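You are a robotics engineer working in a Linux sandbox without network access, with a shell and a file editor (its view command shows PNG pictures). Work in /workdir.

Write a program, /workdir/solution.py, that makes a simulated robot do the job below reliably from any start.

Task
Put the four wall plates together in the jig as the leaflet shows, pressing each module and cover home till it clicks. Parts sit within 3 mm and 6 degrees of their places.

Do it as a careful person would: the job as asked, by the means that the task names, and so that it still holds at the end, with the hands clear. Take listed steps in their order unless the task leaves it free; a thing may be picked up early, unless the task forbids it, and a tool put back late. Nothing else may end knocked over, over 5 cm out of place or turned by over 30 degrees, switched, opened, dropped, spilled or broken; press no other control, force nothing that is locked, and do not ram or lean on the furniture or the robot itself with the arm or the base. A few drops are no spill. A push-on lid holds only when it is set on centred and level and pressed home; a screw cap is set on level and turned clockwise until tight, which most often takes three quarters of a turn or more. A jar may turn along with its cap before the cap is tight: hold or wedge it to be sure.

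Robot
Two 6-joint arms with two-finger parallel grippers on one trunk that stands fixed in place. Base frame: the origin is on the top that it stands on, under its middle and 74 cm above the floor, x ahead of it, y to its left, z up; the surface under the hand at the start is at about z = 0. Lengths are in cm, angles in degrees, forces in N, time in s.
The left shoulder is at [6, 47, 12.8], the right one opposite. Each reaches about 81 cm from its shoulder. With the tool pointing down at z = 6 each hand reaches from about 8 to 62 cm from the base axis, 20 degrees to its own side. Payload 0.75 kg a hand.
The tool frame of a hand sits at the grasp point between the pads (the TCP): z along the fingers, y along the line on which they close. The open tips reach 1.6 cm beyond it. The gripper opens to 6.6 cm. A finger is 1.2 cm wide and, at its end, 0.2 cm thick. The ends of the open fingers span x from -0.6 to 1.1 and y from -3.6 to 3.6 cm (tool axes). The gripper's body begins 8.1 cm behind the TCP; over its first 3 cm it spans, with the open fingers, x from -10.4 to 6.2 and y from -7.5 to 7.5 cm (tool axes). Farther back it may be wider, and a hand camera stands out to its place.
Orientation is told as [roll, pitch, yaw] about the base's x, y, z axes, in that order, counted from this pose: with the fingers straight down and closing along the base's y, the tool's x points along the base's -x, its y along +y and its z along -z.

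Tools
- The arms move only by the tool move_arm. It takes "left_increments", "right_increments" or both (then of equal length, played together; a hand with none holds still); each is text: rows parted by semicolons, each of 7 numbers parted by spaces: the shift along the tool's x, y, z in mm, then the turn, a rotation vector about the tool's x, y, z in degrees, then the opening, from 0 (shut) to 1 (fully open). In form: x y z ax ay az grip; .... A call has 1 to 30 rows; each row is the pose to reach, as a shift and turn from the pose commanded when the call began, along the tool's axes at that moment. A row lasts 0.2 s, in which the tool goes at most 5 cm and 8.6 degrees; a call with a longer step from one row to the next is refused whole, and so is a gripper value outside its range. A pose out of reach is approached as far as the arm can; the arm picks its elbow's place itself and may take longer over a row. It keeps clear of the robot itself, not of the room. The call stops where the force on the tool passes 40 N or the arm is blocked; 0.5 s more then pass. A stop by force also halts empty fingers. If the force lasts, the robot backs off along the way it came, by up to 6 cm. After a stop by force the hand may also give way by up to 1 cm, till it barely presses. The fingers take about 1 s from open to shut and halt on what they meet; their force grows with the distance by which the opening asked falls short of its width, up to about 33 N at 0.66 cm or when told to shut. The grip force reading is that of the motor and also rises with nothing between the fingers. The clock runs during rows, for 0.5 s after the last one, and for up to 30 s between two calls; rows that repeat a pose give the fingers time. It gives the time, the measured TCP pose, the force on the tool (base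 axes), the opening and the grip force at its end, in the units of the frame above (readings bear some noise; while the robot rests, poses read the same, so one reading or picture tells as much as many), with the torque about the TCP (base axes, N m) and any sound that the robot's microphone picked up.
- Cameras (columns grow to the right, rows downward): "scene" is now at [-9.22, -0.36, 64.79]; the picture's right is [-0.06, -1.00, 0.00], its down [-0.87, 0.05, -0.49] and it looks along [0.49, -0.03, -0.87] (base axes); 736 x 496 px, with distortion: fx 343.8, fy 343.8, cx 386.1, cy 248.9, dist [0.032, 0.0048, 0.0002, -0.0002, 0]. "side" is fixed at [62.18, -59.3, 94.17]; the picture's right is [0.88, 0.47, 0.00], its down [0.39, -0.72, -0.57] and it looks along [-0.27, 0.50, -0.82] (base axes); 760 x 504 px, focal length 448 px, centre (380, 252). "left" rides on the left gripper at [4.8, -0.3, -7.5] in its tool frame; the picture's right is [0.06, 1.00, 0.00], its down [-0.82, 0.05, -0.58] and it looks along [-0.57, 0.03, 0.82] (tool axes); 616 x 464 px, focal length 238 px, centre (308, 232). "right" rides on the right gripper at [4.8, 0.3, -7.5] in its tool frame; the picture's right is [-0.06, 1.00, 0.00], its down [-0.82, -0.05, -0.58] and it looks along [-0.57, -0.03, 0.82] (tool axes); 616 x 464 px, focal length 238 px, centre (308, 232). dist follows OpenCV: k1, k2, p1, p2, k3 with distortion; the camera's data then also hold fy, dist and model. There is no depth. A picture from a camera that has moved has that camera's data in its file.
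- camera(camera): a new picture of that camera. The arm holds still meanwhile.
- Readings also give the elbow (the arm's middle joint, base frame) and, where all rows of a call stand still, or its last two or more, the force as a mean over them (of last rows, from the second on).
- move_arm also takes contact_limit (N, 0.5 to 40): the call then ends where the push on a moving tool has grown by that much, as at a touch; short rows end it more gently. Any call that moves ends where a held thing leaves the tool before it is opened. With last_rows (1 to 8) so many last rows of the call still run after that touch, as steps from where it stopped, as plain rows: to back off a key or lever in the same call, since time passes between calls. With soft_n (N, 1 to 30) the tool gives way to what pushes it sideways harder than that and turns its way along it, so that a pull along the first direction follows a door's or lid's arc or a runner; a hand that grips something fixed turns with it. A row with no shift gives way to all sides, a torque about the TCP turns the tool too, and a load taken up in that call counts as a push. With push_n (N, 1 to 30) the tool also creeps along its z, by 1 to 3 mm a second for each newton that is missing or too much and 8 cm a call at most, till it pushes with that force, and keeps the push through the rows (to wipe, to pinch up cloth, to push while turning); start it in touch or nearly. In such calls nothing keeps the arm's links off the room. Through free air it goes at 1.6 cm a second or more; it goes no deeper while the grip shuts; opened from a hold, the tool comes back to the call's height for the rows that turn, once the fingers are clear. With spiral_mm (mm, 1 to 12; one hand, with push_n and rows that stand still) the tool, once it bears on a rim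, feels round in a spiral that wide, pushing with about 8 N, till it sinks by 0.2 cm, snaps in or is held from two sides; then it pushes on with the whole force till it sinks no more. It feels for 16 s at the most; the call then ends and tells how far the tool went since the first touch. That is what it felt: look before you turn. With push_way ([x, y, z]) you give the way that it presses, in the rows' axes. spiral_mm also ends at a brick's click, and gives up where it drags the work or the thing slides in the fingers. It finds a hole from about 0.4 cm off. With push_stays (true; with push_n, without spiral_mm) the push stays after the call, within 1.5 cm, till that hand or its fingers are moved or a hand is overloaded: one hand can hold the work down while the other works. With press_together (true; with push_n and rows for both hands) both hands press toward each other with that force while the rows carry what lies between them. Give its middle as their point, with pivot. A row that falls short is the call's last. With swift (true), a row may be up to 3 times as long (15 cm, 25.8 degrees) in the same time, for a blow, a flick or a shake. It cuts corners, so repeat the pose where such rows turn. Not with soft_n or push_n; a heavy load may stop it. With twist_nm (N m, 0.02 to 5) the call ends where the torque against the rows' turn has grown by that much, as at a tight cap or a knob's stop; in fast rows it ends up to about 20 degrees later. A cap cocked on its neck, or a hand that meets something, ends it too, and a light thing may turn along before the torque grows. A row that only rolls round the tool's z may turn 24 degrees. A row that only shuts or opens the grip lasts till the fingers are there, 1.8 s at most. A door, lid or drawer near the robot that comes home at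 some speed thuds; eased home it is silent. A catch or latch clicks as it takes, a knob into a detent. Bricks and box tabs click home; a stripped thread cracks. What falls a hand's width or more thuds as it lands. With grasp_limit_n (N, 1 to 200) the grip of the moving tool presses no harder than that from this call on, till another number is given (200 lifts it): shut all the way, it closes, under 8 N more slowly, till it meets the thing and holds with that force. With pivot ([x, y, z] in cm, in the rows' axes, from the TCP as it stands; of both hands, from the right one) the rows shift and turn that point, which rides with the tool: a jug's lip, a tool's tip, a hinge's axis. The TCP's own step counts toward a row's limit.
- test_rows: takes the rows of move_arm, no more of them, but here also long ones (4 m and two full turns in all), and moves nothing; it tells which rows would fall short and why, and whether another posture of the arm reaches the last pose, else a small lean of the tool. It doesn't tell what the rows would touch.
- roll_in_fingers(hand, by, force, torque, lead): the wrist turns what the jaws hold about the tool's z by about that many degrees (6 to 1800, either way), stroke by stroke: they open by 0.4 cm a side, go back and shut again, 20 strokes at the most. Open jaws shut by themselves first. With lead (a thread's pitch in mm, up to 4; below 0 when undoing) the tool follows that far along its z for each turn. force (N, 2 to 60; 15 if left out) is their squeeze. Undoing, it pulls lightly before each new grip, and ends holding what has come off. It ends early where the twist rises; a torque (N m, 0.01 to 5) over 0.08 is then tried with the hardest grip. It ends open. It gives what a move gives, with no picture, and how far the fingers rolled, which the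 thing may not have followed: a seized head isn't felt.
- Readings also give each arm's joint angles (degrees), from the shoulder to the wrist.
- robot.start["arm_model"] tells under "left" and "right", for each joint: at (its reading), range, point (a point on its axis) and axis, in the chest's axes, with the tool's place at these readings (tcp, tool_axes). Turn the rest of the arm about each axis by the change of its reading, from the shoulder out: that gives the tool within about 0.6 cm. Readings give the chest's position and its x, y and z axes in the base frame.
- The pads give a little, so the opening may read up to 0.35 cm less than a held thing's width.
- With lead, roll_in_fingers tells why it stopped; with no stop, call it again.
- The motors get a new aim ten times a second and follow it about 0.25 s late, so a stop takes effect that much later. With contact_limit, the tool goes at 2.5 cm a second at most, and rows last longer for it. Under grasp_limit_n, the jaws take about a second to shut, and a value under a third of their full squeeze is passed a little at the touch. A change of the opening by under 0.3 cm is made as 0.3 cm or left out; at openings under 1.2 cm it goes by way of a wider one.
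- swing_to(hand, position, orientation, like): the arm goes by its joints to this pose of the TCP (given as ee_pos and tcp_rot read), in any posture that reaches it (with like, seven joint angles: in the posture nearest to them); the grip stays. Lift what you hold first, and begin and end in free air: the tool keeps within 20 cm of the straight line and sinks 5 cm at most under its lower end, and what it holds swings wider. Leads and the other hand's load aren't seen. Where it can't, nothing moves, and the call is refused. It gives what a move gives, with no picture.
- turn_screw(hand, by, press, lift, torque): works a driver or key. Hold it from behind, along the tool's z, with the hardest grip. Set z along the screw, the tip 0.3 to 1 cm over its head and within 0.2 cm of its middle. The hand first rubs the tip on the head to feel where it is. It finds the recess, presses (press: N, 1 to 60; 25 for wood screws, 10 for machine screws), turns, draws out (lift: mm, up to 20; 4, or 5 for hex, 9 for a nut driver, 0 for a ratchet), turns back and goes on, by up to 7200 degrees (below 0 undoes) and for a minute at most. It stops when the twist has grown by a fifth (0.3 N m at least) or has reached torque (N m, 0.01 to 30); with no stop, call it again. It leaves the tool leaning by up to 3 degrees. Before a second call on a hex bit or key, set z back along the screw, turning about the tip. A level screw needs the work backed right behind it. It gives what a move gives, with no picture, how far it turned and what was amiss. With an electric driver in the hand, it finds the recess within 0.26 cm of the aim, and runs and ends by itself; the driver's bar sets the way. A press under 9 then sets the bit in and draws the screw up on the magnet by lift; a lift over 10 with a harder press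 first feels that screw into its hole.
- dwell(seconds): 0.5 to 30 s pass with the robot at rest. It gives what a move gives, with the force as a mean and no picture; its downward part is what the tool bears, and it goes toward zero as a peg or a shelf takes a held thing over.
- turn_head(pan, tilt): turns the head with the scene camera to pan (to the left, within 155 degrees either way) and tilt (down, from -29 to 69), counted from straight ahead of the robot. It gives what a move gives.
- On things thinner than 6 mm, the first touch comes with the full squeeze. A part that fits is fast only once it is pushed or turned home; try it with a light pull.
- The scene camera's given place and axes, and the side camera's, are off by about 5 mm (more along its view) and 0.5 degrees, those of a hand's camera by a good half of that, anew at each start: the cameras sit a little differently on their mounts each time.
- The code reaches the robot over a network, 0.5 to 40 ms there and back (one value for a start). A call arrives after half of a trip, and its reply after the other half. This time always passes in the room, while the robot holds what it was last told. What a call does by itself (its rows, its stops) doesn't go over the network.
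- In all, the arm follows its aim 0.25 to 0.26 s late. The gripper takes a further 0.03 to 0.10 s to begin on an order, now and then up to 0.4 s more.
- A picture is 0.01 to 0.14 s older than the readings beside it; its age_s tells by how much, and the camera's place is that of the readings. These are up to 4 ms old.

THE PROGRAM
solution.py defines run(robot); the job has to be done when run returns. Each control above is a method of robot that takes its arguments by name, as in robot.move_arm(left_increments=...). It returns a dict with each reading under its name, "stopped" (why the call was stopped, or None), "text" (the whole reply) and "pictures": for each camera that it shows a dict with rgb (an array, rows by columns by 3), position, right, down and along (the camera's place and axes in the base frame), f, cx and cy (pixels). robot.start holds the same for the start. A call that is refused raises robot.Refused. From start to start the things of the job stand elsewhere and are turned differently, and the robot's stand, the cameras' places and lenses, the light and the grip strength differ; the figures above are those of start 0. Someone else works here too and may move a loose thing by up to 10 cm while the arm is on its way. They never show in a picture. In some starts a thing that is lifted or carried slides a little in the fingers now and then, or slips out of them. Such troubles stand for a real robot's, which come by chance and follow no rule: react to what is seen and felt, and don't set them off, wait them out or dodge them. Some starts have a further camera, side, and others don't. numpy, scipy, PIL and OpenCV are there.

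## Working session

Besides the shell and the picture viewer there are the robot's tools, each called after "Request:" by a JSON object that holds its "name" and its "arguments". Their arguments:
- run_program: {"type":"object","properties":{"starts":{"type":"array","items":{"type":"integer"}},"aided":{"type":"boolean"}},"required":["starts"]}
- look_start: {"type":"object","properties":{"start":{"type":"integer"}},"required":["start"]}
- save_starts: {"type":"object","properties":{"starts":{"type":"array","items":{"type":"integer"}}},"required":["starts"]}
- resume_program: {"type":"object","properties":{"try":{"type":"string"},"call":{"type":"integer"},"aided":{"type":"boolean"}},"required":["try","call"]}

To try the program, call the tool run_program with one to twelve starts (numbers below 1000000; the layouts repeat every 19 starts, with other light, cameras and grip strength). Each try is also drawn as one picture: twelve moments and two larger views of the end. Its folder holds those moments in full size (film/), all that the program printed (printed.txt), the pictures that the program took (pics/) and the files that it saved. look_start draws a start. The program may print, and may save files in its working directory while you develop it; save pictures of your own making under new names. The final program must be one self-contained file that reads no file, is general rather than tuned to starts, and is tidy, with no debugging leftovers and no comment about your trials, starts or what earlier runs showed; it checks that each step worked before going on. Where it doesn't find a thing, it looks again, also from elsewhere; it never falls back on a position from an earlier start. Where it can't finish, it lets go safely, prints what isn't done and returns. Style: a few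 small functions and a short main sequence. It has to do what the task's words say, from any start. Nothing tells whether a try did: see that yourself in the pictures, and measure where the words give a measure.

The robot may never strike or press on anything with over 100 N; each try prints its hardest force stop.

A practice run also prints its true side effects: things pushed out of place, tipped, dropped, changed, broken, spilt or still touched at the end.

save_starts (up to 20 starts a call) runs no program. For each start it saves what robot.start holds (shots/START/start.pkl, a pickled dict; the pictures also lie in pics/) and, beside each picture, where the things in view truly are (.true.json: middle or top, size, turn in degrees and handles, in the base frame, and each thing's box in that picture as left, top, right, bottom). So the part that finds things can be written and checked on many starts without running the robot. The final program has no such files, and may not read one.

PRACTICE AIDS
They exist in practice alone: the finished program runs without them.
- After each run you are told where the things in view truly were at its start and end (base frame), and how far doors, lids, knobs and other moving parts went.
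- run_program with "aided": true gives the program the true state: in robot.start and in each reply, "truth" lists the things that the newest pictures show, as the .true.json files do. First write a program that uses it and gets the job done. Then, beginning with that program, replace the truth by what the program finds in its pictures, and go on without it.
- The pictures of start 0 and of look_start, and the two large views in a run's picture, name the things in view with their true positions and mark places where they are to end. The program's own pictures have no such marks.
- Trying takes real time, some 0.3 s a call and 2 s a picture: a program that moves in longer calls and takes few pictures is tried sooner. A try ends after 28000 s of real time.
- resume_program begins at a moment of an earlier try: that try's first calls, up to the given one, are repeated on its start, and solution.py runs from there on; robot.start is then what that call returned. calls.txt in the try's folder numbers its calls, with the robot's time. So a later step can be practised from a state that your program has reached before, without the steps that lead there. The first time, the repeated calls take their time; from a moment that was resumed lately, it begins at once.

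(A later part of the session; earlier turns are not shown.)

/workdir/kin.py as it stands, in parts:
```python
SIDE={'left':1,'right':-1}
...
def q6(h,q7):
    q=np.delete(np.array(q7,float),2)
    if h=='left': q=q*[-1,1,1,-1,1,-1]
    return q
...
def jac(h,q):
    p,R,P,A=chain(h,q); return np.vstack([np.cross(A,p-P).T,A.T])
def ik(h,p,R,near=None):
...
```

```bash
cd /workdir; head -30 runs/003_start0/printed.txt | cut -c1-300; ls runs/003_start0/pics/*.png | xargs -n1 basename | tr '\n' ' '; cat > dev.py <<'E'
exec(open('/workdir/base.py').read()); exec(open('/workdir/kin.py').read())
def sheet(ims,cols,out,scale=1):
    ims=[cv2.resize(i,None,fx=scale,fy=scale,interpolation=cv2.INTER_CUBIC if scale>1 else cv2.INTER_AREA) for i in ims]
    h=max(i.shape[0] for i in ims); w=max(i.shape[1] for i in ims)
    S=np.zeros((h*((len(ims)+cols-1)//cols),w*cols,3),np.uint8)
    for k,i in enumerate(ims): S[k//cols*h:k//cols*h+i.shape[0],k%cols*w:k%cols*w+i.shape[1]]=i
    cv2.imwrite(out,S[:,:,::-1])
E
python3 - <<'E'
from dev import *
st,log=pickle.load(open('runs/003_start0/log.pkl','rb'))
for h in SIDE:
  prev=None;n=0
  for name,k,r in log:
    if 'cmd' in r and r['cmd'][0]==h:
        qc=ik(h,*r['cmd'][1:]); q=q6(h,r[h+'_joint angles']); 
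        if prev is not None and n<44:
            tau=jac(h,q).T@np.r_[np.array(r[h+'_wrist_force'])/100,r[h+'_ft_torque']]
            print(h,'dcmd',qc-prev[0],'dq',q-prev[1],'err',q-qc,'tau',tau)
        prev=qc,q;n+=1
    elif name=='dwell' and 0<n<44: print('dwell', q6(h,r[h+'_joint angles'])-prev[1])
E
```

```text
right hand would fall short: row 1 (row 1: the arm would meet the robot's body; short by 0.4 cm and 0.0 degrees; no clear posture reaches the last pose from here; it does with the tool turned by [-11.0, 11.0, 0.0] degrees about the base axes) dict_keys(['stopped', 'text', 'right hand would fall shor
0 -20 ['BODY', 'BODY', 'ok', 'ok', 'ok', 'ok']
0 -10 ['BODY', 'BODY', 'ok', 'ok', 'ok', 'ok']
0 -5 ['BODY', 'BODY', 'BODY', 'ok', 'ok', 'ok']
right hand would fall short: row 1 (row 1: the arm would meet the robot's body; short by 6.1 cm and 0.0 degrees; no clear posture reaches the last pose from here; it does with the tool turned by [0.0, 15.0, 0.0] degrees about the base axes) dict_keys(['stopped', 'text', 'right hand would fall short'
0 0 ['BODY', 'BODY', 'BODY', 'ok', 'ok', 'ok']
0 5 ['BODY', 'BODY', 'BODY', 'ok', 'ok', 'ok']
0 10 ['BODY', 'BODY', 'BODY', 'BODY', 'ok', 'far']
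70 -20 ['BODY', 'BODY', 'ok', 'ok', 'ok', 'ok']
70 -10 ['BODY', 'BODY', 'ok', 'ok', 'ok', 'ok']
70 -5 ['BODY', 'BODY', 'BODY', 'ok', 'ok', 'ok']
70 0 ['BODY', 'BODY', 'BODY', 'ok', 'ok', 'ok']
70 5 ['BODY', 'BODY', 'BODY', 'BODY', 'ok', 'ok']
70 10 ['BODY', 'BODY', 'BODY', 'BODY', 'ok', 'far']
160 -20 ['BODY', 'BODY', 'ok', 'ok', 'ok', 'ok']
160 -10 ['BODY', 'BODY', 'ok', 'ok', 'ok', 'ok']
160 -5 ['BODY', 'BODY', 'BODY', 'ok', 'ok', 'ok']
160 0 ['BODY', 'BODY', 'BODY', 'ok', 'ok', 'ok']
160 5 ['BODY', 'BODY', 'BODY', 'ok', 'ok', 'ok']
160 10 ['BODY', 'BODY', 'BODY', 'BODY', 'ok', 'far']
-60 -20 ['BODY', 'BODY', 'ok', 'ok', 'ok', 'ok']
-60 -10 ['BODY', 'BODY', 'ok', 'ok', 'ok', 'ok']
-60 -5 ['BODY', 'BODY', 'BODY', 'ok', 'ok', 'ok']
-60 0 ['BODY', 'BODY', 'BODY', 'ok', 'ok', 'ok']
-60 5 ['BODY', 'BODY', 'BODY', 'ok', 'ok', 'ok']
-60 10 ['BODY', 'BODY', 'BODY', 'BODY', 'ok', 'far']
000_left.png 000_right.png 000_scene.png 000_side.png 004_scene.png 006_left.png 061_left.png 063_left.png 065_left.png 068_left.png 070_left.png 072_left.png 075_left.png 077_left.png 079_left.png 081_left.png 084_left.png 086_left.png 088_left.png 091_left.png 093_left.png 096_left.png 098_left.png 101_left.png 103_left.png 105_left.png 108_left.png 110_left.png 114_right.png 166_right.png 169_right.png 171_right.png 173_right.png 175_right.png 177_right.png 180_right.png 182_right.png 184_right.png 186_right.png 188_right.png 190_right.png 193_right.png 195_right.png 197_right.png 200_right.png 202_right.png 204_right.png 206_right.png 209_right.png 211_right.png 213_right.png 216_left.png 218_left.png 221_left.png 223_left.png 225_left.png 227_left.png 229_left.png 234_right.png 235_scene.png 236_side.png 238_right.png 240_right.png left dcmd [-53.63  44.81 -30.38   0.   -14.42 -53.63] dq [-53.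   43.9 -28.8  -0.1 -14.9 -52.8] err [ 0.19  0.05  1.52 -0.1  -0.17  0.49] tau [0.03 0.88 3.08 0.1  1.82 0.1 ]
left dcmd [ 0.41 -0.69 -1.38 -1.45  0.94  1.24] dq [-0.1  0.3 -1.5 -1.   0.6  0.2] err [-0.32  1.04  1.4   0.35 -0.51 -0.55] tau [-0.39  1.75  2.08 -0.12  0.69 -0.1 ]
dwell [ 0.1 -0.1 -0.1 -0.1  0.   0. ]
left dcmd [-0.09  1.38  1.51  2.76  0.01 -2.73] dq [ 0.1  0.5  0.7  2.2  0.2 -1.6] err [-0.13  0.16  0.59 -0.21 -0.32  0.58] tau [ 0.17 -1.48 -0.91  0.04  0.1   0.06]
left dcmd [ 0.75 -2.09  0.56 -2.28  0.14  1.62] dq [ 0.5 -0.5  0.5 -1.5  0.1  0.5] err [-0.38  1.75  0.53  0.57 -0.36 -0.53] tau [ 0.16  0.47 -2.91  0.04 -2.5  -0.09]
left dcmd [-1.67  1.17 -2.1  -0.15 -0.58  0.32] dq [-1.1  0.  -1.5 -0.5 -0.3  0.4] err [ 0.19  0.58  1.14  0.23 -0.08 -0.45] tau [-0.6   0.75  2.17 -0.2   1.39 -0.05]
left dcmd [ 0.95 -0.12  2.91  2.57  0.04  0.01] dq [0.7 0.  1.8 1.8 0.2 0.6] err [-0.05  0.7   0.03 -0.54  0.07  0.14] tau [-0.02 -0.58 -1.39 -0.16 -0.67 -0.16]
left dcmd [ 0.22  0.02 -2.59 -0.78 -0.48 -1.02] dq [ 0.1  0.  -1.9 -0.2 -0.1 -0.8] err [-0.17  0.69  0.72  0.04  0.45  0.36] tau [0.03 0.74 2.6  0.2  1.65 0.17]
left dcmd [-0.61  1.5   2.4  -1.09  0.14  0.03] dq [-0.1  1.2  1.6 -1.  -0.1 -0.1] err [ 0.33  0.38 -0.08  0.13  0.21  0.23] tau [ 0.42 -1.06 -0.97  0.26 -0.16  0.05]
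left dcmd [ 0.61 -2.14 -1.95  2.77 -1.85  1.27] dq [ 0.1 -0.7 -0.8  2.5 -2.   1.1] err [-0.17  1.82  1.07 -0.14  0.06  0.05] tau [-0.18  2.23  1.2  -0.26 -0.07 -0.13]
left dcmd [-3.06  2.97  2.37 -3.91  3.9  -3.39] dq [-2.8  1.4  1.8 -3.5  3.5 -3. ] err [ 0.09  0.26  0.5   0.26 -0.33  0.44] tau [ 0.25 -1.1  -0.79  0.33 -0.1   0.15]
dwell [ 0.   0.   0.3 -0.1  0.  -0.1]
left dcmd [ 1.51 -4.09 -2.02  3.34 -3.88 -0.04] dq [ 1.1 -2.8 -1.   2.9 -3.7 -0.4] err [-0.32  1.55  1.52 -0.18 -0.16  0.08] tau [-0.42  2.05  1.17 -0.22 -0.01  0.09]
left dcmd [ 0.7   1.19 -0.93 -1.54  1.01  3.2 ] dq [ 0.8  0.  -1.1 -1.4  0.8  2.7] err [-0.22  0.36  1.35 -0.04 -0.37 -0.42] tau [ 0.03  0.79  2.54 -0.02  1.48 -0.11]
left dcmd [-0.62  2.23  0.82 -1.42  0.99  0.77] dq [ 0.   2.2 -0.1 -1.3  1.2  1.2] err [ 0.39  0.33  0.43  0.08 -0.16  0.01] tau [ 0.27 -0.43  0.26  0.08  0.32 -0.12]
left dcmd [ 0.72  0.04  0.4   0.96 -0.03  0.2 ] dq [0.1 0.1 0.4 0.6 0.  0.3] err [-0.23  0.39  0.42 -0.28 -0.13  0.11] tau [-0.34 -0.52  0.22 -0.33  0.36 -0.13]
left dcmd [ 1.53 -1.48  0.77  0.22 -0.27 -0.63] dq [ 1.6 -0.2  0.8  0.4 -0.2 -0.3] err [-0.15  1.67  0.45 -0.09 -0.06  0.44] tau [ 0.03 -0.14 -3.24 -0.03 -2.28  0.06]
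left dcmd [-1.6   0.82 -0.14  1.3  -1.24 -0.17] dq [-1.3  0.   0.   1.3 -1.3 -0.5] err [ 0.15  0.85  0.59 -0.1  -0.12  0.11] tau [-0.04 -0.9  -1.48  0.02 -0.62  0.09]
left dcmd [ 1.54  0.7  -2.09 -0.21  2.6   0.68] dq [ 1.   0.1 -1.4  0.1  2.4  0.4] err [-0.39  0.25  1.28  0.21 -0.32 -0.18] tau [ 0.59  0.6   3.01  0.12  1.93 -0.11]
left dcmd [-2.34  0.01  2.63 -0.12 -1.5  -2.17] dq [-1.8  0.   2.1 -0.3 -1.6 -1.6] err [ 0.15  0.23  0.75  0.03 -0.41  0.4 ] tau [ 0.21 -1.13 -0.79  0.25 -0.11  0.14]
dwell [0.  0.1 0.  0.  0.  0. ]
left dcmd [ 2.86  1.12 -2.57 -0.73 -0.28  3.39] dq [ 2.8  1.2 -2.  -0.7  0.1  2.7] err [ 0.08  0.31  1.32  0.07 -0.03 -0.29] tau [ 0.09  0.63  3.01  0.    2.   -0.07]
left dcmd [-4.57 -1.15  2.09 -3.06  1.66 -5.49] dq [-4.6  0.   0.9 -3.   1.4 -4.7] err [ 0.05  1.46  0.13  0.13 -0.29  0.5 ] tau [-0.38 -0.51 -2.85 -0.11 -1.96  0.09]
left dcmd [ 4.3  -1.32  1.89  0.23  0.73  0.3 ] dq [ 4.1 -0.8  1.8  0.   0.8 -0.2] err [-0.16  1.98  0.05 -0.1  -0.22 -0.01] tau [ 0.22 -0.29 -3.39 -0.04 -2.39 -0.09]
left dcmd [-2.01 -0.29 -1.18  2.79 -2.77  1.82] dq [-1.5 -0.4 -0.3  2.5 -2.4  1.9] err [ 0.36  1.86  0.92 -0.39  0.15  0.07] tau [ 0.09  1.85  0.81 -0.12 -0.22 -0.12]
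left dcmd [ 1.63 -0.61 -2.52 -0.82  0.98  0.94] dq [ 1.1 -0.5 -2.4 -0.2  0.4  0.6] err [-0.17  1.97  1.05  0.24 -0.43 -0.27] tau [ 0.13  2.48  0.87  0.01 -0.58 -0.12]
left dcmd [-0.24  1.    0.49  0.37  0.7   0.22] dq [ 0.  -0.1 -0.1  0.1  1.   0.2] err [ 0.06  0.87  0.46 -0.04 -0.13 -0.29] tau [ 0.29  0.82  2.21  0.01  1.2  -0.06]
left dcmd [ 0.45 -0.57  0.79  0.54  0.09 -1.44] dq [ 0.   0.   0.3  0.5  0.  -0.5] err [-0.38  1.44 -0.04 -0.08 -0.22  0.66] tau [-0.34 -0.46 -2.22 -0.15 -1.53  0.09]
left dcmd [-1.66  1.62 -1.53  0.69 -1.3   2.05] dq [-1.2  0.8 -0.6  0.8 -0.9  0.9] err [ 0.07  0.62  0.89  0.03  0.18 -0.5 ] tau [ 0.06  0.94  3.54 -0.11  2.33 -0.11]
dwell [-0.1  0.1 -0.2  0.1  0.   0. ]
left dcmd [-1.19 -1.63  0.11 -0.51 -0.42 -0.38] dq [-1.1 -0.2 -0.2 -0.4 -0.5  0.2] err [0.16 2.06 0.58 0.14 0.11 0.08] tau [ 0.53  1.77  0.14  0.29 -0.65  0.05]
left dcmd [ 2.8  -0.71  2.36 -1.78  0.32 -0.82] dq [ 2.6 -1.   2.1 -1.7 -0.1 -0.5] err [-0.04  1.77  0.33  0.22 -0.31  0.4 ] tau [-0.13  0.16 -2.98  0.07 -2.24  0.12]
left dcmd [-1.4   3.98  0.56  0.17 -1.02  2.39] dq [-1.   2.6  0.3 -0.2 -0.7  1.7] err [ 0.36  0.39  0.07 -0.15  0.01 -0.29] tau [ 0.24 -0.84 -0.52 -0.01  0.06 -0.09]
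left dcmd [ 2.35 -2.79 -2.59  4.12  0.28 -4.08] dq [ 1.8 -1.1 -1.9  4.1  0.3 -3.5] err [-0.2   2.09  0.75 -0.17  0.03  0.3 ] tau [ 0.01  2.16  0.89 -0.02 -0.41  0.12]
left dcmd [-0.01  1.81  1.94 -0.22  3.66  3.39] dq [ 0.   0.2  1.1 -0.1  3.4  3. ] err [-0.19  0.48 -0.09 -0.05 -0.23 -0.1 ] tau [-0.57 -1.55 -1.03 -0.29 -0.06 -0.11]
left dcmd [-1.2  -2.63 -2.08 -2.24 -1.91 -2.49] dq [-0.8 -1.3 -1.  -1.9 -1.7 -1.9] err [ 0.21  1.81  1.    0.29 -0.02  0.49] tau [-0.11  1.68  0.68  0.1  -0.22  0.15]
left dcmd [-1.4   1.99  1.26 -0.28 -1.56  1.08] dq [-1.3  0.4  0.4 -0.6 -1.3  0.5] err [ 0.31  0.22  0.14 -0.04  0.24 -0.09] tau [ 0.31 -1.69 -1.13  0.12  0.03 -0.09]
left dcmd [ 0.38 -2.46  1.26 -0.02 -0.56  0.74] dq [ 0.  -0.8  1.1  0.  -0.4  0.9] err [-0.08  1.89 -0.03 -0.01  0.41  0.07] tau [-0.25 -0.38 -3.31 -0.12 -2.26 -0.1 ]
dwell [ 0.  -0.1  0.   0.   0.   0.1]
left dcmd [ 1.36  1.5  -1.99 -1.15  2.   -1.73] dq [ 1.1 -0.1 -1.  -0.9  1.6 -1.5] err [-0.34  0.28  0.96  0.24  0.01  0.31] tau [-0.16  0.47  2.83  0.09  1.84  0.1 ]
left dcmd [-1.2   0.04  1.93 -0.35 -0.52  1.65] dq [-0.5  0.   1.4 -0.5 -0.7  1.2] err [ 0.36  0.25  0.43  0.08 -0.17 -0.14] tau [ 0.21 -0.99 -0.72  0.1  -0.12 -0.08]
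left dcmd [-1.2  -0.64 -2.7   1.96 -1.24 -1.05] dq [-1.3  0.  -2.3  1.6 -0.8 -0.5] err [ 0.26  0.89  0.83 -0.28  0.26  0.41] tau [0.49 1.02 2.14 0.18 1.18 0.09]
left dcmd [ 2.09  0.25  2.55  0.12  2.48 -0.8 ] dq [ 1.6  0.   1.6  0.4  2.3 -0.7] err [-0.23  0.64 -0.12  0.    0.08  0.51] tau [-0.01 -0.64 -1.39  0.07 -0.78  0.07]
left dcmd [-3.68 -2.49  0.98  0.01 -1.27 -0.9 ] dq [-3.3 -1.3  1.1 -0.1 -1.  -1.1] err [ 0.15  1.83  0.01 -0.1   0.35  0.31] tau [-0.1   0.15 -2.74  0.06 -2.04  0.08]
left dcmd [ 3.6   1.49 -0.95 -1.04  0.07  3.76] dq [ 3.4  0.   0.  -0.8 -0.4  3.4] err [-0.05  0.34  0.96  0.14 -0.12 -0.05] tau [-0.23  0.31  1.23 -0.11  0.8  -0.08]
left dcmd [-3.49  1.56 -3.08  2.09 -0.11  1.19] dq [-3.4  1.5 -2.9  1.7  0.1  0.8] err [ 0.04  0.28  1.14 -0.25  0.09 -0.44] tau [ 0.21  0.73  3.02 -0.11  2.03 -0.12]
left dcmd [ 2.44 -1.45 -0.58 -1.85  3.45 -2.93] dq [ 2.3  0.  -0.7 -1.5  3.  -2.3] err [-0.11  1.73  1.02  0.1  -0.35  0.19] tau [ 0.15  1.58  0.14  0.22 -0.75  0.12]
left dcmd [0. 0. 0. 0. 0. 0.] dq [ 0.  -0.1 -0.2 -0.1  0.4  0. ] err [-0.11  1.63  0.82 -0.    0.05  0.19] tau [-0.36  1.6   1.12  0.02 -0.04  0.12]
dwell [ 0.  -0.1  0.2  0.  -0.1  0. ]
dwell [-0.1 -0.2  0.3  0.  -0.1 -0.1]
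dwell [-0.1 -0.2  0.4  0.  -0.1 -0.1]
dwell [-0.1 -0.3  0.4  0.  -0.1 -0.1]
dwell [-0.2 -0.3  0.4  0.  -0.1 -0.1]
right dcmd [ 53.63  44.81 -30.38   0.   -14.42  53.63] dq [ 53.4  44.1 -29.1  -0.1 -14.7  53.4] err [-0.09  0.15  1.32  0.   -0.07 -0.29] tau [ 0.12  0.87  3.24 -0.14  1.95 -0.15]
right dcmd [-0.95  1.39  0.9  -0.06  0.94  0.31] dq [-0.5  1.5 -0.1  0.   0.7  0.1] err [ 0.36  0.26  0.32  0.06 -0.31 -0.5 ] tau [ 0.22 -1.77 -1.68  0.04 -0.44 -0.02]
dwell [-0.1  0.1  0.   0.   0.   0.1]
right dcmd [ 1.42 -0.15 -2.21  1.06 -1.3  -0.83] dq [ 0.9  0.1 -1.1  0.8 -1.1 -0.2] err [-0.16  0.51  1.42 -0.2  -0.12  0.13] tau [-0.13  1.19  2.86 -0.17  1.65  0.04]
right dcmd [ 1.02 -0.4   1.26 -1.24  1.49 -0.72] dq [ 0.7  0.   0.1 -0.7  1.4 -0.9] err [-0.47  0.91  0.26  0.33 -0.21 -0.05] tau [ 0.26 -0.72 -1.93  0.26 -1.2   0.13]
right dcmd [-0.86  0.02  0.94 -0.3  -0.24  0.42] dq [-0.2  0.   0.9 -0.3  0.   0. ] err [ 0.18  0.88  0.22  0.33  0.04 -0.47] tau [ 0.09 -0.8  -1.94  0.06 -1.   -0.  ]
right dcmd [-1.04 -1.12 -0.77 -0.63 -1.17 -0.68] dq [-1.  -0.3  0.1 -0.9 -1.1 -0.2] err [0.22 1.7  1.1  0.06 0.11 0.01] tau [ 0.23  1.72  0.46  0.29 -0.39  0.11]
right dcmd [ 1.15  1.3  -1.21  1.77  1.24  2.94] dq [ 0.7  0.  -1.   1.5  0.9  2.7] err [-0.23  0.4   1.3  -0.21 -0.24 -0.24] tau [ 0.27  0.91  3.23 -0.08  1.93 -0.14]
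right dcmd [ 0.3  -1.28  2.52  0.81 -0.95 -0.69] dq [ 0.2 -0.1  1.7  0.7 -1.   0.1] err [-0.32  1.58  0.48 -0.32 -0.28  0.55] tau [-0.6  -0.19 -3.18 -0.28 -2.21  0.05]
right dcmd [ 1.45  0.08  0.74 -0.21 -1.25  0.85] dq [ 1.5 -0.1  0.7  0.  -1.1  0.2] err [-0.28  1.4   0.44 -0.11 -0.14 -0.1 ] tau [ 0.03 -0.23 -2.98 -0.12 -2.   -0.15]
right dcmd [-2.06 -2.29 -2.83 -3.77  1.09 -2.03] dq [-1.8 -1.8 -2.3 -3.4  1.3 -1.8] err [-0.02  1.89  0.97  0.26  0.07  0.14] tau [-0.08  2.68  1.75  0.16 -0.01  0.11]
dwell [ 0.  -0.1 -0.2 -0.2  0.   0. ]
right dcmd [-0.88  2.95 -1.61  5.16  1.25  2.37] dq [-0.5  1.2 -1.3  4.5  1.   1.9] err [ 0.37  0.13  1.28 -0.4  -0.18 -0.34] tau [ 0.13  1.15  3.48 -0.16  2.05 -0.14]
right dcmd [ 1.65 -0.27  0.88 -1.97 -0.9  -0.96] dq [ 0.9  0.3 -0.1 -1.3 -0.3 -0.5] err [-0.38  0.7   0.3   0.27  0.42  0.13] tau [0.04 0.26 1.74 0.18 1.29 0.15]
right dcmd [-1.09  0.69  2.87 -1.08 -1.19 -1.3 ] dq [-0.6  0.5  2.5 -1.2 -1.7 -1.1] err [ 0.11  0.51 -0.07  0.15 -0.09  0.33] tau [ 0.16 -1.3  -1.06  0.17 -0.13  0.09]
right dcmd [ 0.66 -1.12 -1.23 -0.67  1.67 -0.33] dq [ 0.1  0.  -0.3 -0.6  1.5 -0.2] err [-0.45  1.63  0.86  0.22 -0.25  0.47] tau [ 0.03  1.34  0.46  0.18 -0.26  0.15]
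right dcmd [-1.69  1.27 -0.07  1.07  0.52 -0.58] dq [-1.1  0.1  0.   0.7  0.6 -1. ] err [ 0.14  0.46  0.93 -0.15 -0.17  0.05] tau [0.32 0.59 2.5  0.15 1.62 0.08]
right dcmd [ 1.52 -1.6  -1.17  0.57 -1.61  0.73] dq [ 1.2 -0.4 -0.7  0.6 -1.7  0.5] err [-0.18  1.67  1.39 -0.12 -0.26 -0.18] tau [-0.19  1.92  1.07 -0.28 -0.05 -0.14]
right dcmd [ 0.74 -0.39  1.01 -1.95 -0.6   1.66] dq [ 0.5 -0.2 -0.1 -1.3 -0.2  1.4] err [-0.42  1.85  0.28  0.53  0.14 -0.44] tau [-0.12 -0.03 -2.71 -0.06 -1.94 -0.08]
right dcmd [-0.46  1.07 -0.87  1.6  -0.45 -0.51] dq [ 0.   0.   0.   0.7 -0.5  0. ] err [ 0.04  0.78  1.15 -0.37  0.09  0.07] tau [ 0.01  0.97  2.78 -0.05  1.68  0.03]
dwell [ 0.   0.  -0.1  0.2  0.   0. ]
right dcmd [ 0.43  0.71  1.5  -2.73 -0.06 -0.19] dq [ 0.   0.4  0.4 -2.1  0.  -0.1] err [-0.39  0.48  0.05  0.26  0.15  0.16] tau [-0.31 -1.8  -1.54 -0.01 -0.23  0.11]
right dcmd [-1.94  2.08  1.87  0.47  2.06  0.73] dq [-1.4  1.9  2.   0.1  1.7  0.2] err [ 0.14  0.3   0.18 -0.11 -0.21 -0.37] tau [ 0.16 -1.7  -1.41 -0.12 -0.31 -0.12]
right dcmd [-1.55 -4.08 -1.25  4.49 -1.49 -2.74] dq [-1.5 -2.5 -0.6  4.5 -1.1 -2.3] err [ 0.19  1.88  0.83 -0.11  0.18  0.07] tau [ 0.71  2.11  1.27  0.25 -0.09  0.06]
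right dcmd [ 3.15  1.38 -1.37 -3.14 -0.33  0.12] dq [ 2.9  0.  -1.2 -2.7 -0.5  0. ] err [-0.06  0.5   0.99  0.33  0.01 -0.05] tau [ 0.08  0.5   3.18  0.06  2.14 -0.04]
right dcmd [-0.73 -1.18  1.5  -0.45  1.14  1.13] dq [-0.4  0.   0.7 -0.5  0.7  0.7] err [ 0.27  1.68  0.19  0.28 -0.43 -0.48] tau [ 0.46 -0.19 -3.12  0.23 -2.34 -0.07]
right dcmd [-1.04  1.67 -1.    1.85 -1.11 -0.13] dq [-1.   0.3  0.   1.4 -0.7  0.1] err [ 0.31  0.31  1.19 -0.18 -0.02 -0.25] tau [ 0.1   0.75  3.14 -0.08  2.05 -0.05]
right dcmd [ 0.86 -0.97 -1.81 -1.6   2.59 -0.57] dq [ 0.3  0.1 -1.9 -1.2  2.6 -0.1] err [-0.25  1.37  1.1   0.22 -0.01  0.22] tau [-0.17  1.99  1.94  0.07  0.46  0.13]
right dcmd [ 1.    1.19  1.05  0.82 -0.36  1.55] dq [ 1.1  0.2  0.1  0.4 -0.5  0.9] err [-0.15  0.39  0.15 -0.2  -0.14 -0.43] tau [-0.21 -1.51 -1.09 -0.3  -0.05 -0.13]
dwell [0.  0.1 0.1 0.1 0.1 0.3]
right dcmd [-0.05 -0.19  0.9   1.34 -0.   -1.5 ] dq [ 0.   0.1  0.5  1.3  0.3 -0.7] err [-0.1   0.68 -0.25 -0.24  0.16  0.37] tau [-0.19 -1.07 -1.27 -0.09 -0.5   0.09]
right dcmd [-0.27 -2.01 -0.8  -1.55 -1.86  2.28] dq [ 0.  -1.1  0.2 -1.2 -2.1  1.7] err [ 0.16  1.59  0.74  0.11 -0.08 -0.21] tau [-0.17  0.15 -2.33 -0.07 -1.79 -0.09]
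right dcmd [-3.18 -1.73 -0.84  3.25 -0.52  0.67] dq [-3.  -1.5 -0.4  2.6 -0.3  0.7] err [ 0.34  1.82  1.18 -0.54  0.14 -0.18] tau [ 0.04  2.3   1.48 -0.17  0.11 -0.12]
right dcmd [ 0.47  3.49  3.81 -1.65  4.29 -1.54] dq [ 0.1  2.   2.9 -0.9  3.7 -0.6] err [-0.03  0.33  0.27  0.2  -0.46  0.76] tau [-0.45 -1.7  -1.2  -0.04 -0.13  0.11]
right dcmd [ 4.86  1.5  -1.08  1.03 -2.09 -1.31] dq [ 5.   1.5  0.   0.7 -1.9 -1.6] err [ 0.11  0.33  1.35 -0.13 -0.26  0.47] tau [ 0.12  0.57  3.23 -0.03  2.16  0.1 ]
right dcmd [-2.82 -2.84 -0.84 -3.32 -0.56  0.97] dq [-2.6 -1.2 -1.  -3.  -0.5  0.3] err [ 0.32  1.97  1.19  0.19 -0.2  -0.2 ] tau [ 0.56  2.17  1.5   0.22  0.   -0.11]
right dcmd [ 0.43  1.6  -2.    1.36 -0.49  0.23] dq [ 0.   0.1 -2.   0.9 -0.4  0.1] err [-0.11  0.47  1.19 -0.27 -0.11 -0.34] tau [-0.56  1.16  3.63 -0.36  2.26 -0.09]
right dcmd [ 0.07 -0.53  1.87 -0.31  0.15 -0.98] dq [ 0.   0.   0.7  0.   0.1 -0.4] err [-0.17  1.    0.02  0.04 -0.16  0.25] tau [-0.25 -0.78 -1.72 -0.05 -0.92  0.09]
dwell [ 0.   0.   0.1  0.   0.  -0.1]
right dcmd [-1.39  0.33 -0.11 -0.97  1.53  1.15] dq [-1.   0.   0.2 -0.9  1.4  0.3] err [ 0.22  0.67  0.33  0.11 -0.29 -0.61] tau [ 0.03 -0.73 -0.92  0.06 -0.43 -0.06]
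right dcmd [ 0.91  0.44 -0.63  0.84 -2.14 -1.55] dq [ 0.5  0.2 -0.1  0.6 -1.7 -0.4] err [-0.19  0.43  0.86 -0.13  0.15  0.54] tau [-0.13  0.35  2.47 -0.04  1.74  0.13]
right dcmd [ 0.54  0.01  0.57 -0.32  0.95  1.22] dq [0.5 0.  0.  0.  0.8 0.4] err [-0.23  0.42  0.29  0.19  0.   -0.28] tau [-0.17 -0.73  0.04 -0.17  0.31 -0.11]
right dcmd [ 0.67 -1.37 -1.54  1.52  0.96 -1.55] dq [ 0.5  0.  -0.8  1.3  1.  -1.3] err [-0.4   1.79  1.03 -0.03  0.04 -0.04] tau [-0.02  2.53  1.66 -0.05 -0.02  0.09]
right dcmd [-3.12  1.15  2.74 -0.49 -3.03 -0.94] dq [-2.6  0.   1.9 -0.3 -3.  -0.9] err [0.12 0.63 0.19 0.16 0.08 0.  ] tau [ 0.03 -1.57 -1.97  0.2  -0.68  0.12]
right dcmd [ 1.85  1.08 -3.43 -3.19  2.16  0.45] dq [ 1.6  0.4 -1.9 -3.1  1.5  0.2] err [-0.13 -0.04  1.72  0.25 -0.58 -0.24] tau [-0.35  1.03  3.36 -0.07  1.97 -0.1 ]
right dcmd [-2.63 -0.25  3.62  1.94 -1.54  0.51] dq [-2.2  0.1  2.4  1.5 -1.1  0.5] err [ 0.3   0.31  0.49 -0.19 -0.14 -0.26] tau [ 0.34 -1.36 -1.69 -0.01 -0.59 -0.1 ]
right dcmd [ 2.6  -2.62 -4.33  0.61  4.61  1.34] dq [ 2.1 -1.3 -3.4  0.9  4.4  1.2] err [-0.19  1.63  1.42  0.1  -0.35 -0.39] tau [-0.09  1.45  0.42 -0.06 -0.35 -0.08]
right dcmd [0. 0. 0. 0. 0. 0.] dq [ 0.1  0.  -0.2 -0.1  0.2  0.1] err [-0.09  1.63  1.22  0.   -0.15 -0.29] tau [ 0.31  1.57  0.53  0.21 -0.38 -0.07]
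```

```bash
cd /workdir; python3 - <<'E'
from dev import *
P='runs/003_start0/pics/'
def g(n,f=True):
    i=cv2.imread(P+n+'.png')[:,:,::-1]
    return i[::-1,::-1] if f else i
sheet([g('218_left')[150:464,100:520],g('221_left')[150:464,100:520],g('223_left')[150:464,100:520],g('227_left')[150:464,100:520]],2,'tmp/a.png',2)
sheet([g('234_right'),g('238_right'),g('240_right'),g('235_scene',0)[:464,100:716]],2,'tmp/b.png',1.3)
E
```

```text
(no output)
```

View /workdir/tmp/a.png

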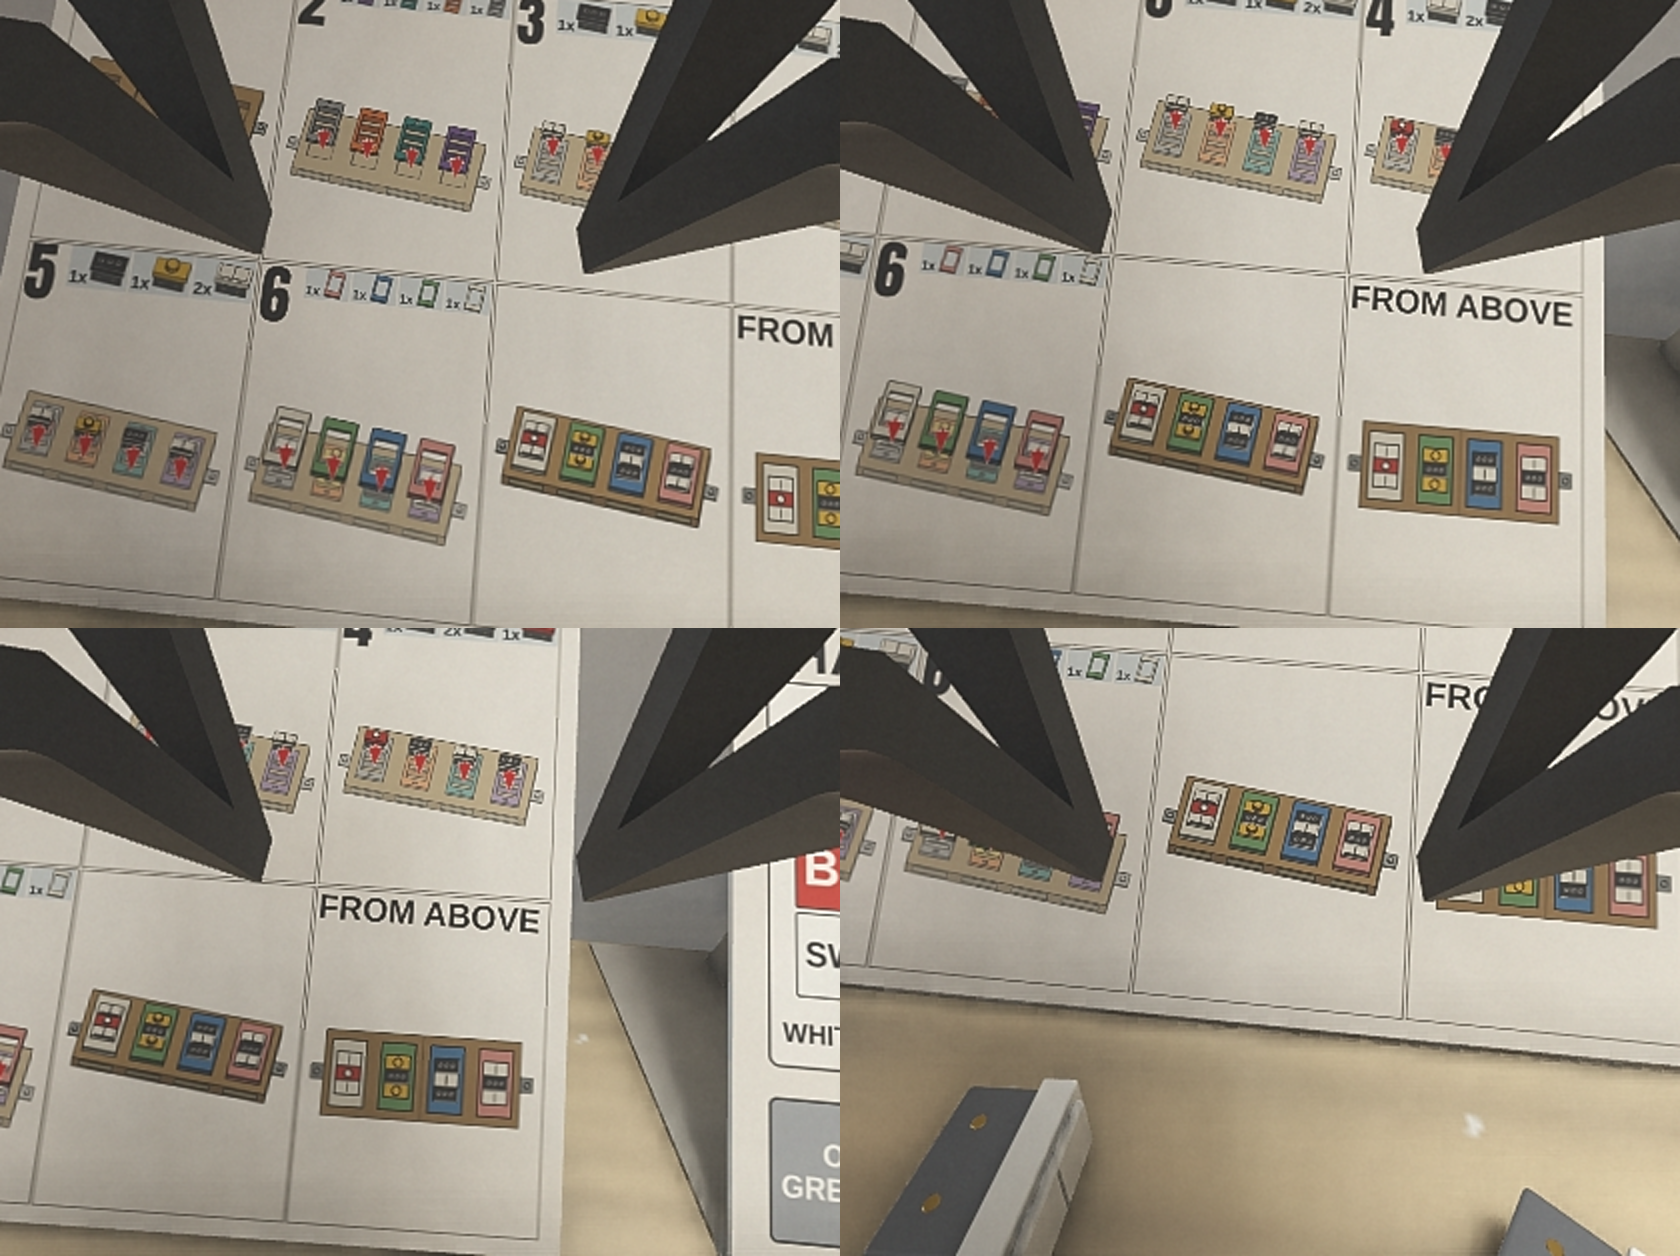

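View /workdir/tmp/b.png

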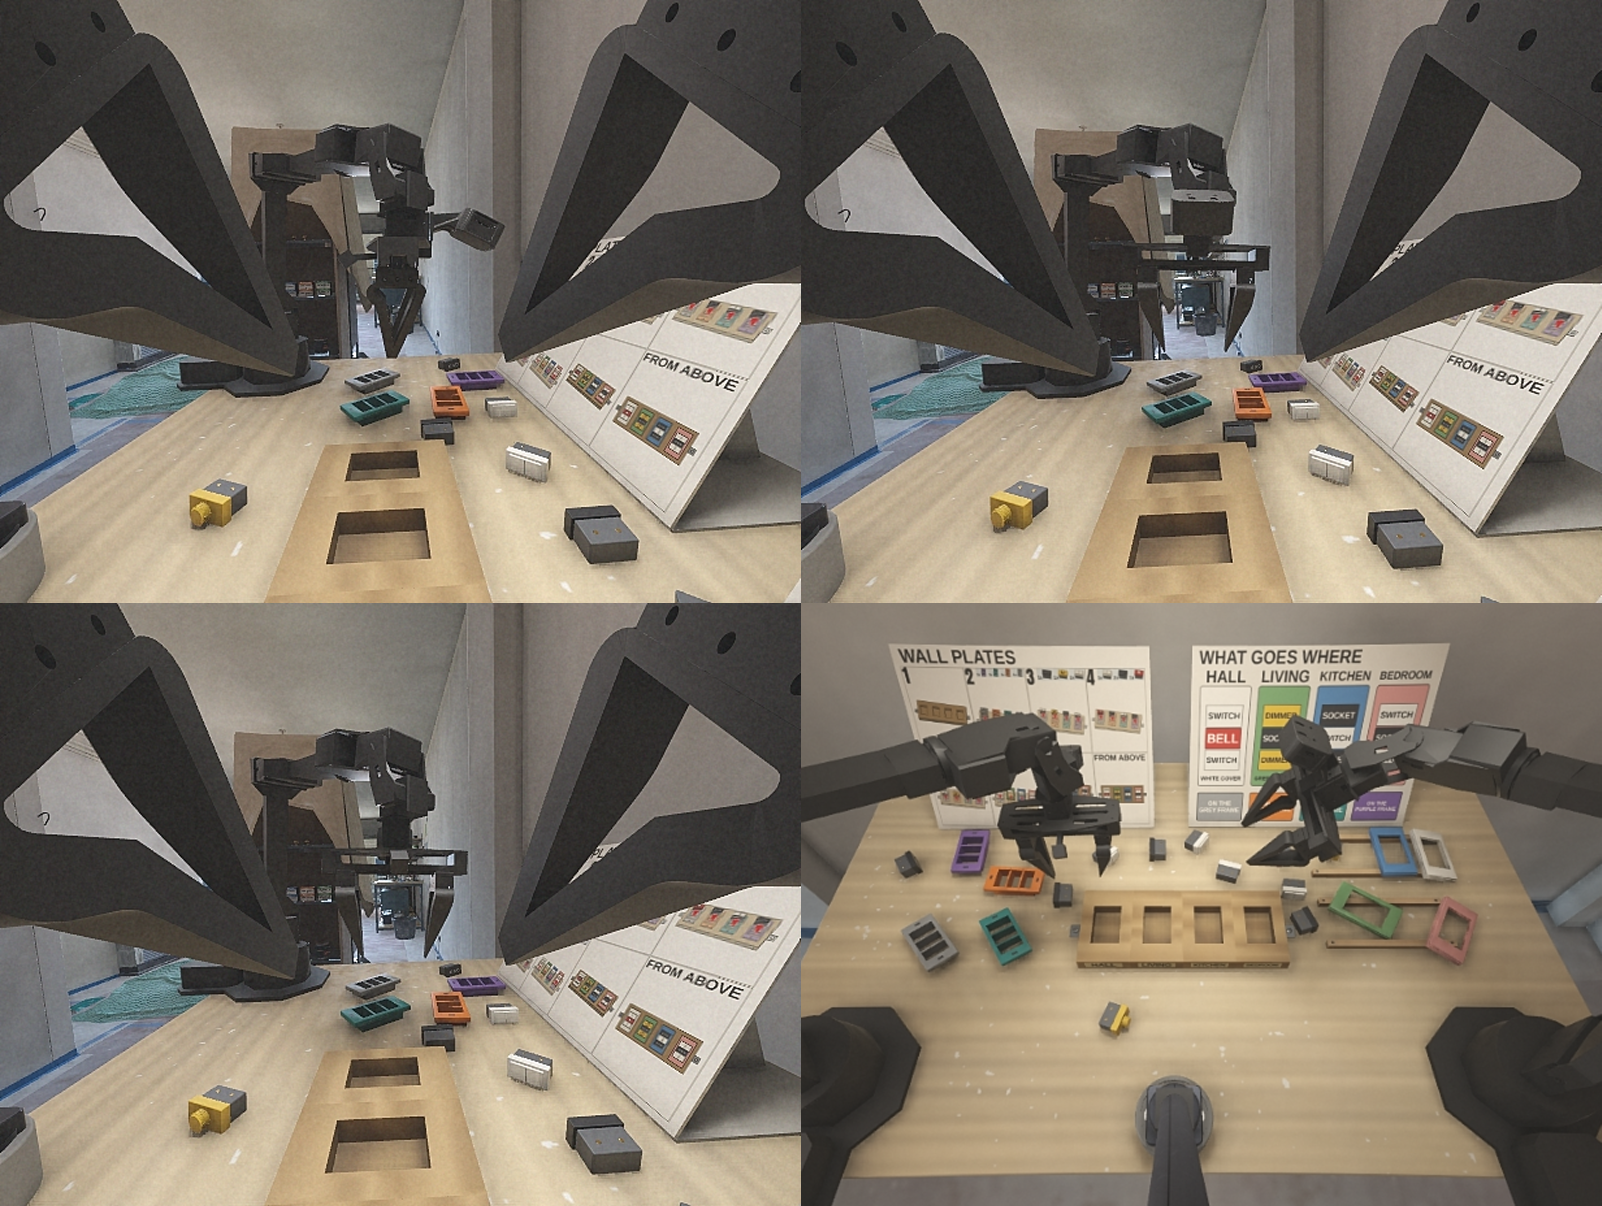

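```bash
cd /workdir; python3 - <<'E'
from dev import *
def g(n,r='002'):
    return cv2.imread(f'runs/{r}_start0/pics/'+n+'.png')[:,:,::-1][::-1,::-1]
sheet([g('045_left')[200:360,160:430],g('033_right')[200:440,0:400][30:190,130:400],g('033_right')[290:450,0:270],g('028_right')[200:360,160:430],g('028_right')[50:210,200:470],g('045_left')[50:210,180:450]],2,'tmp/a.png',3.2)
E
```

```text
(no output)
```

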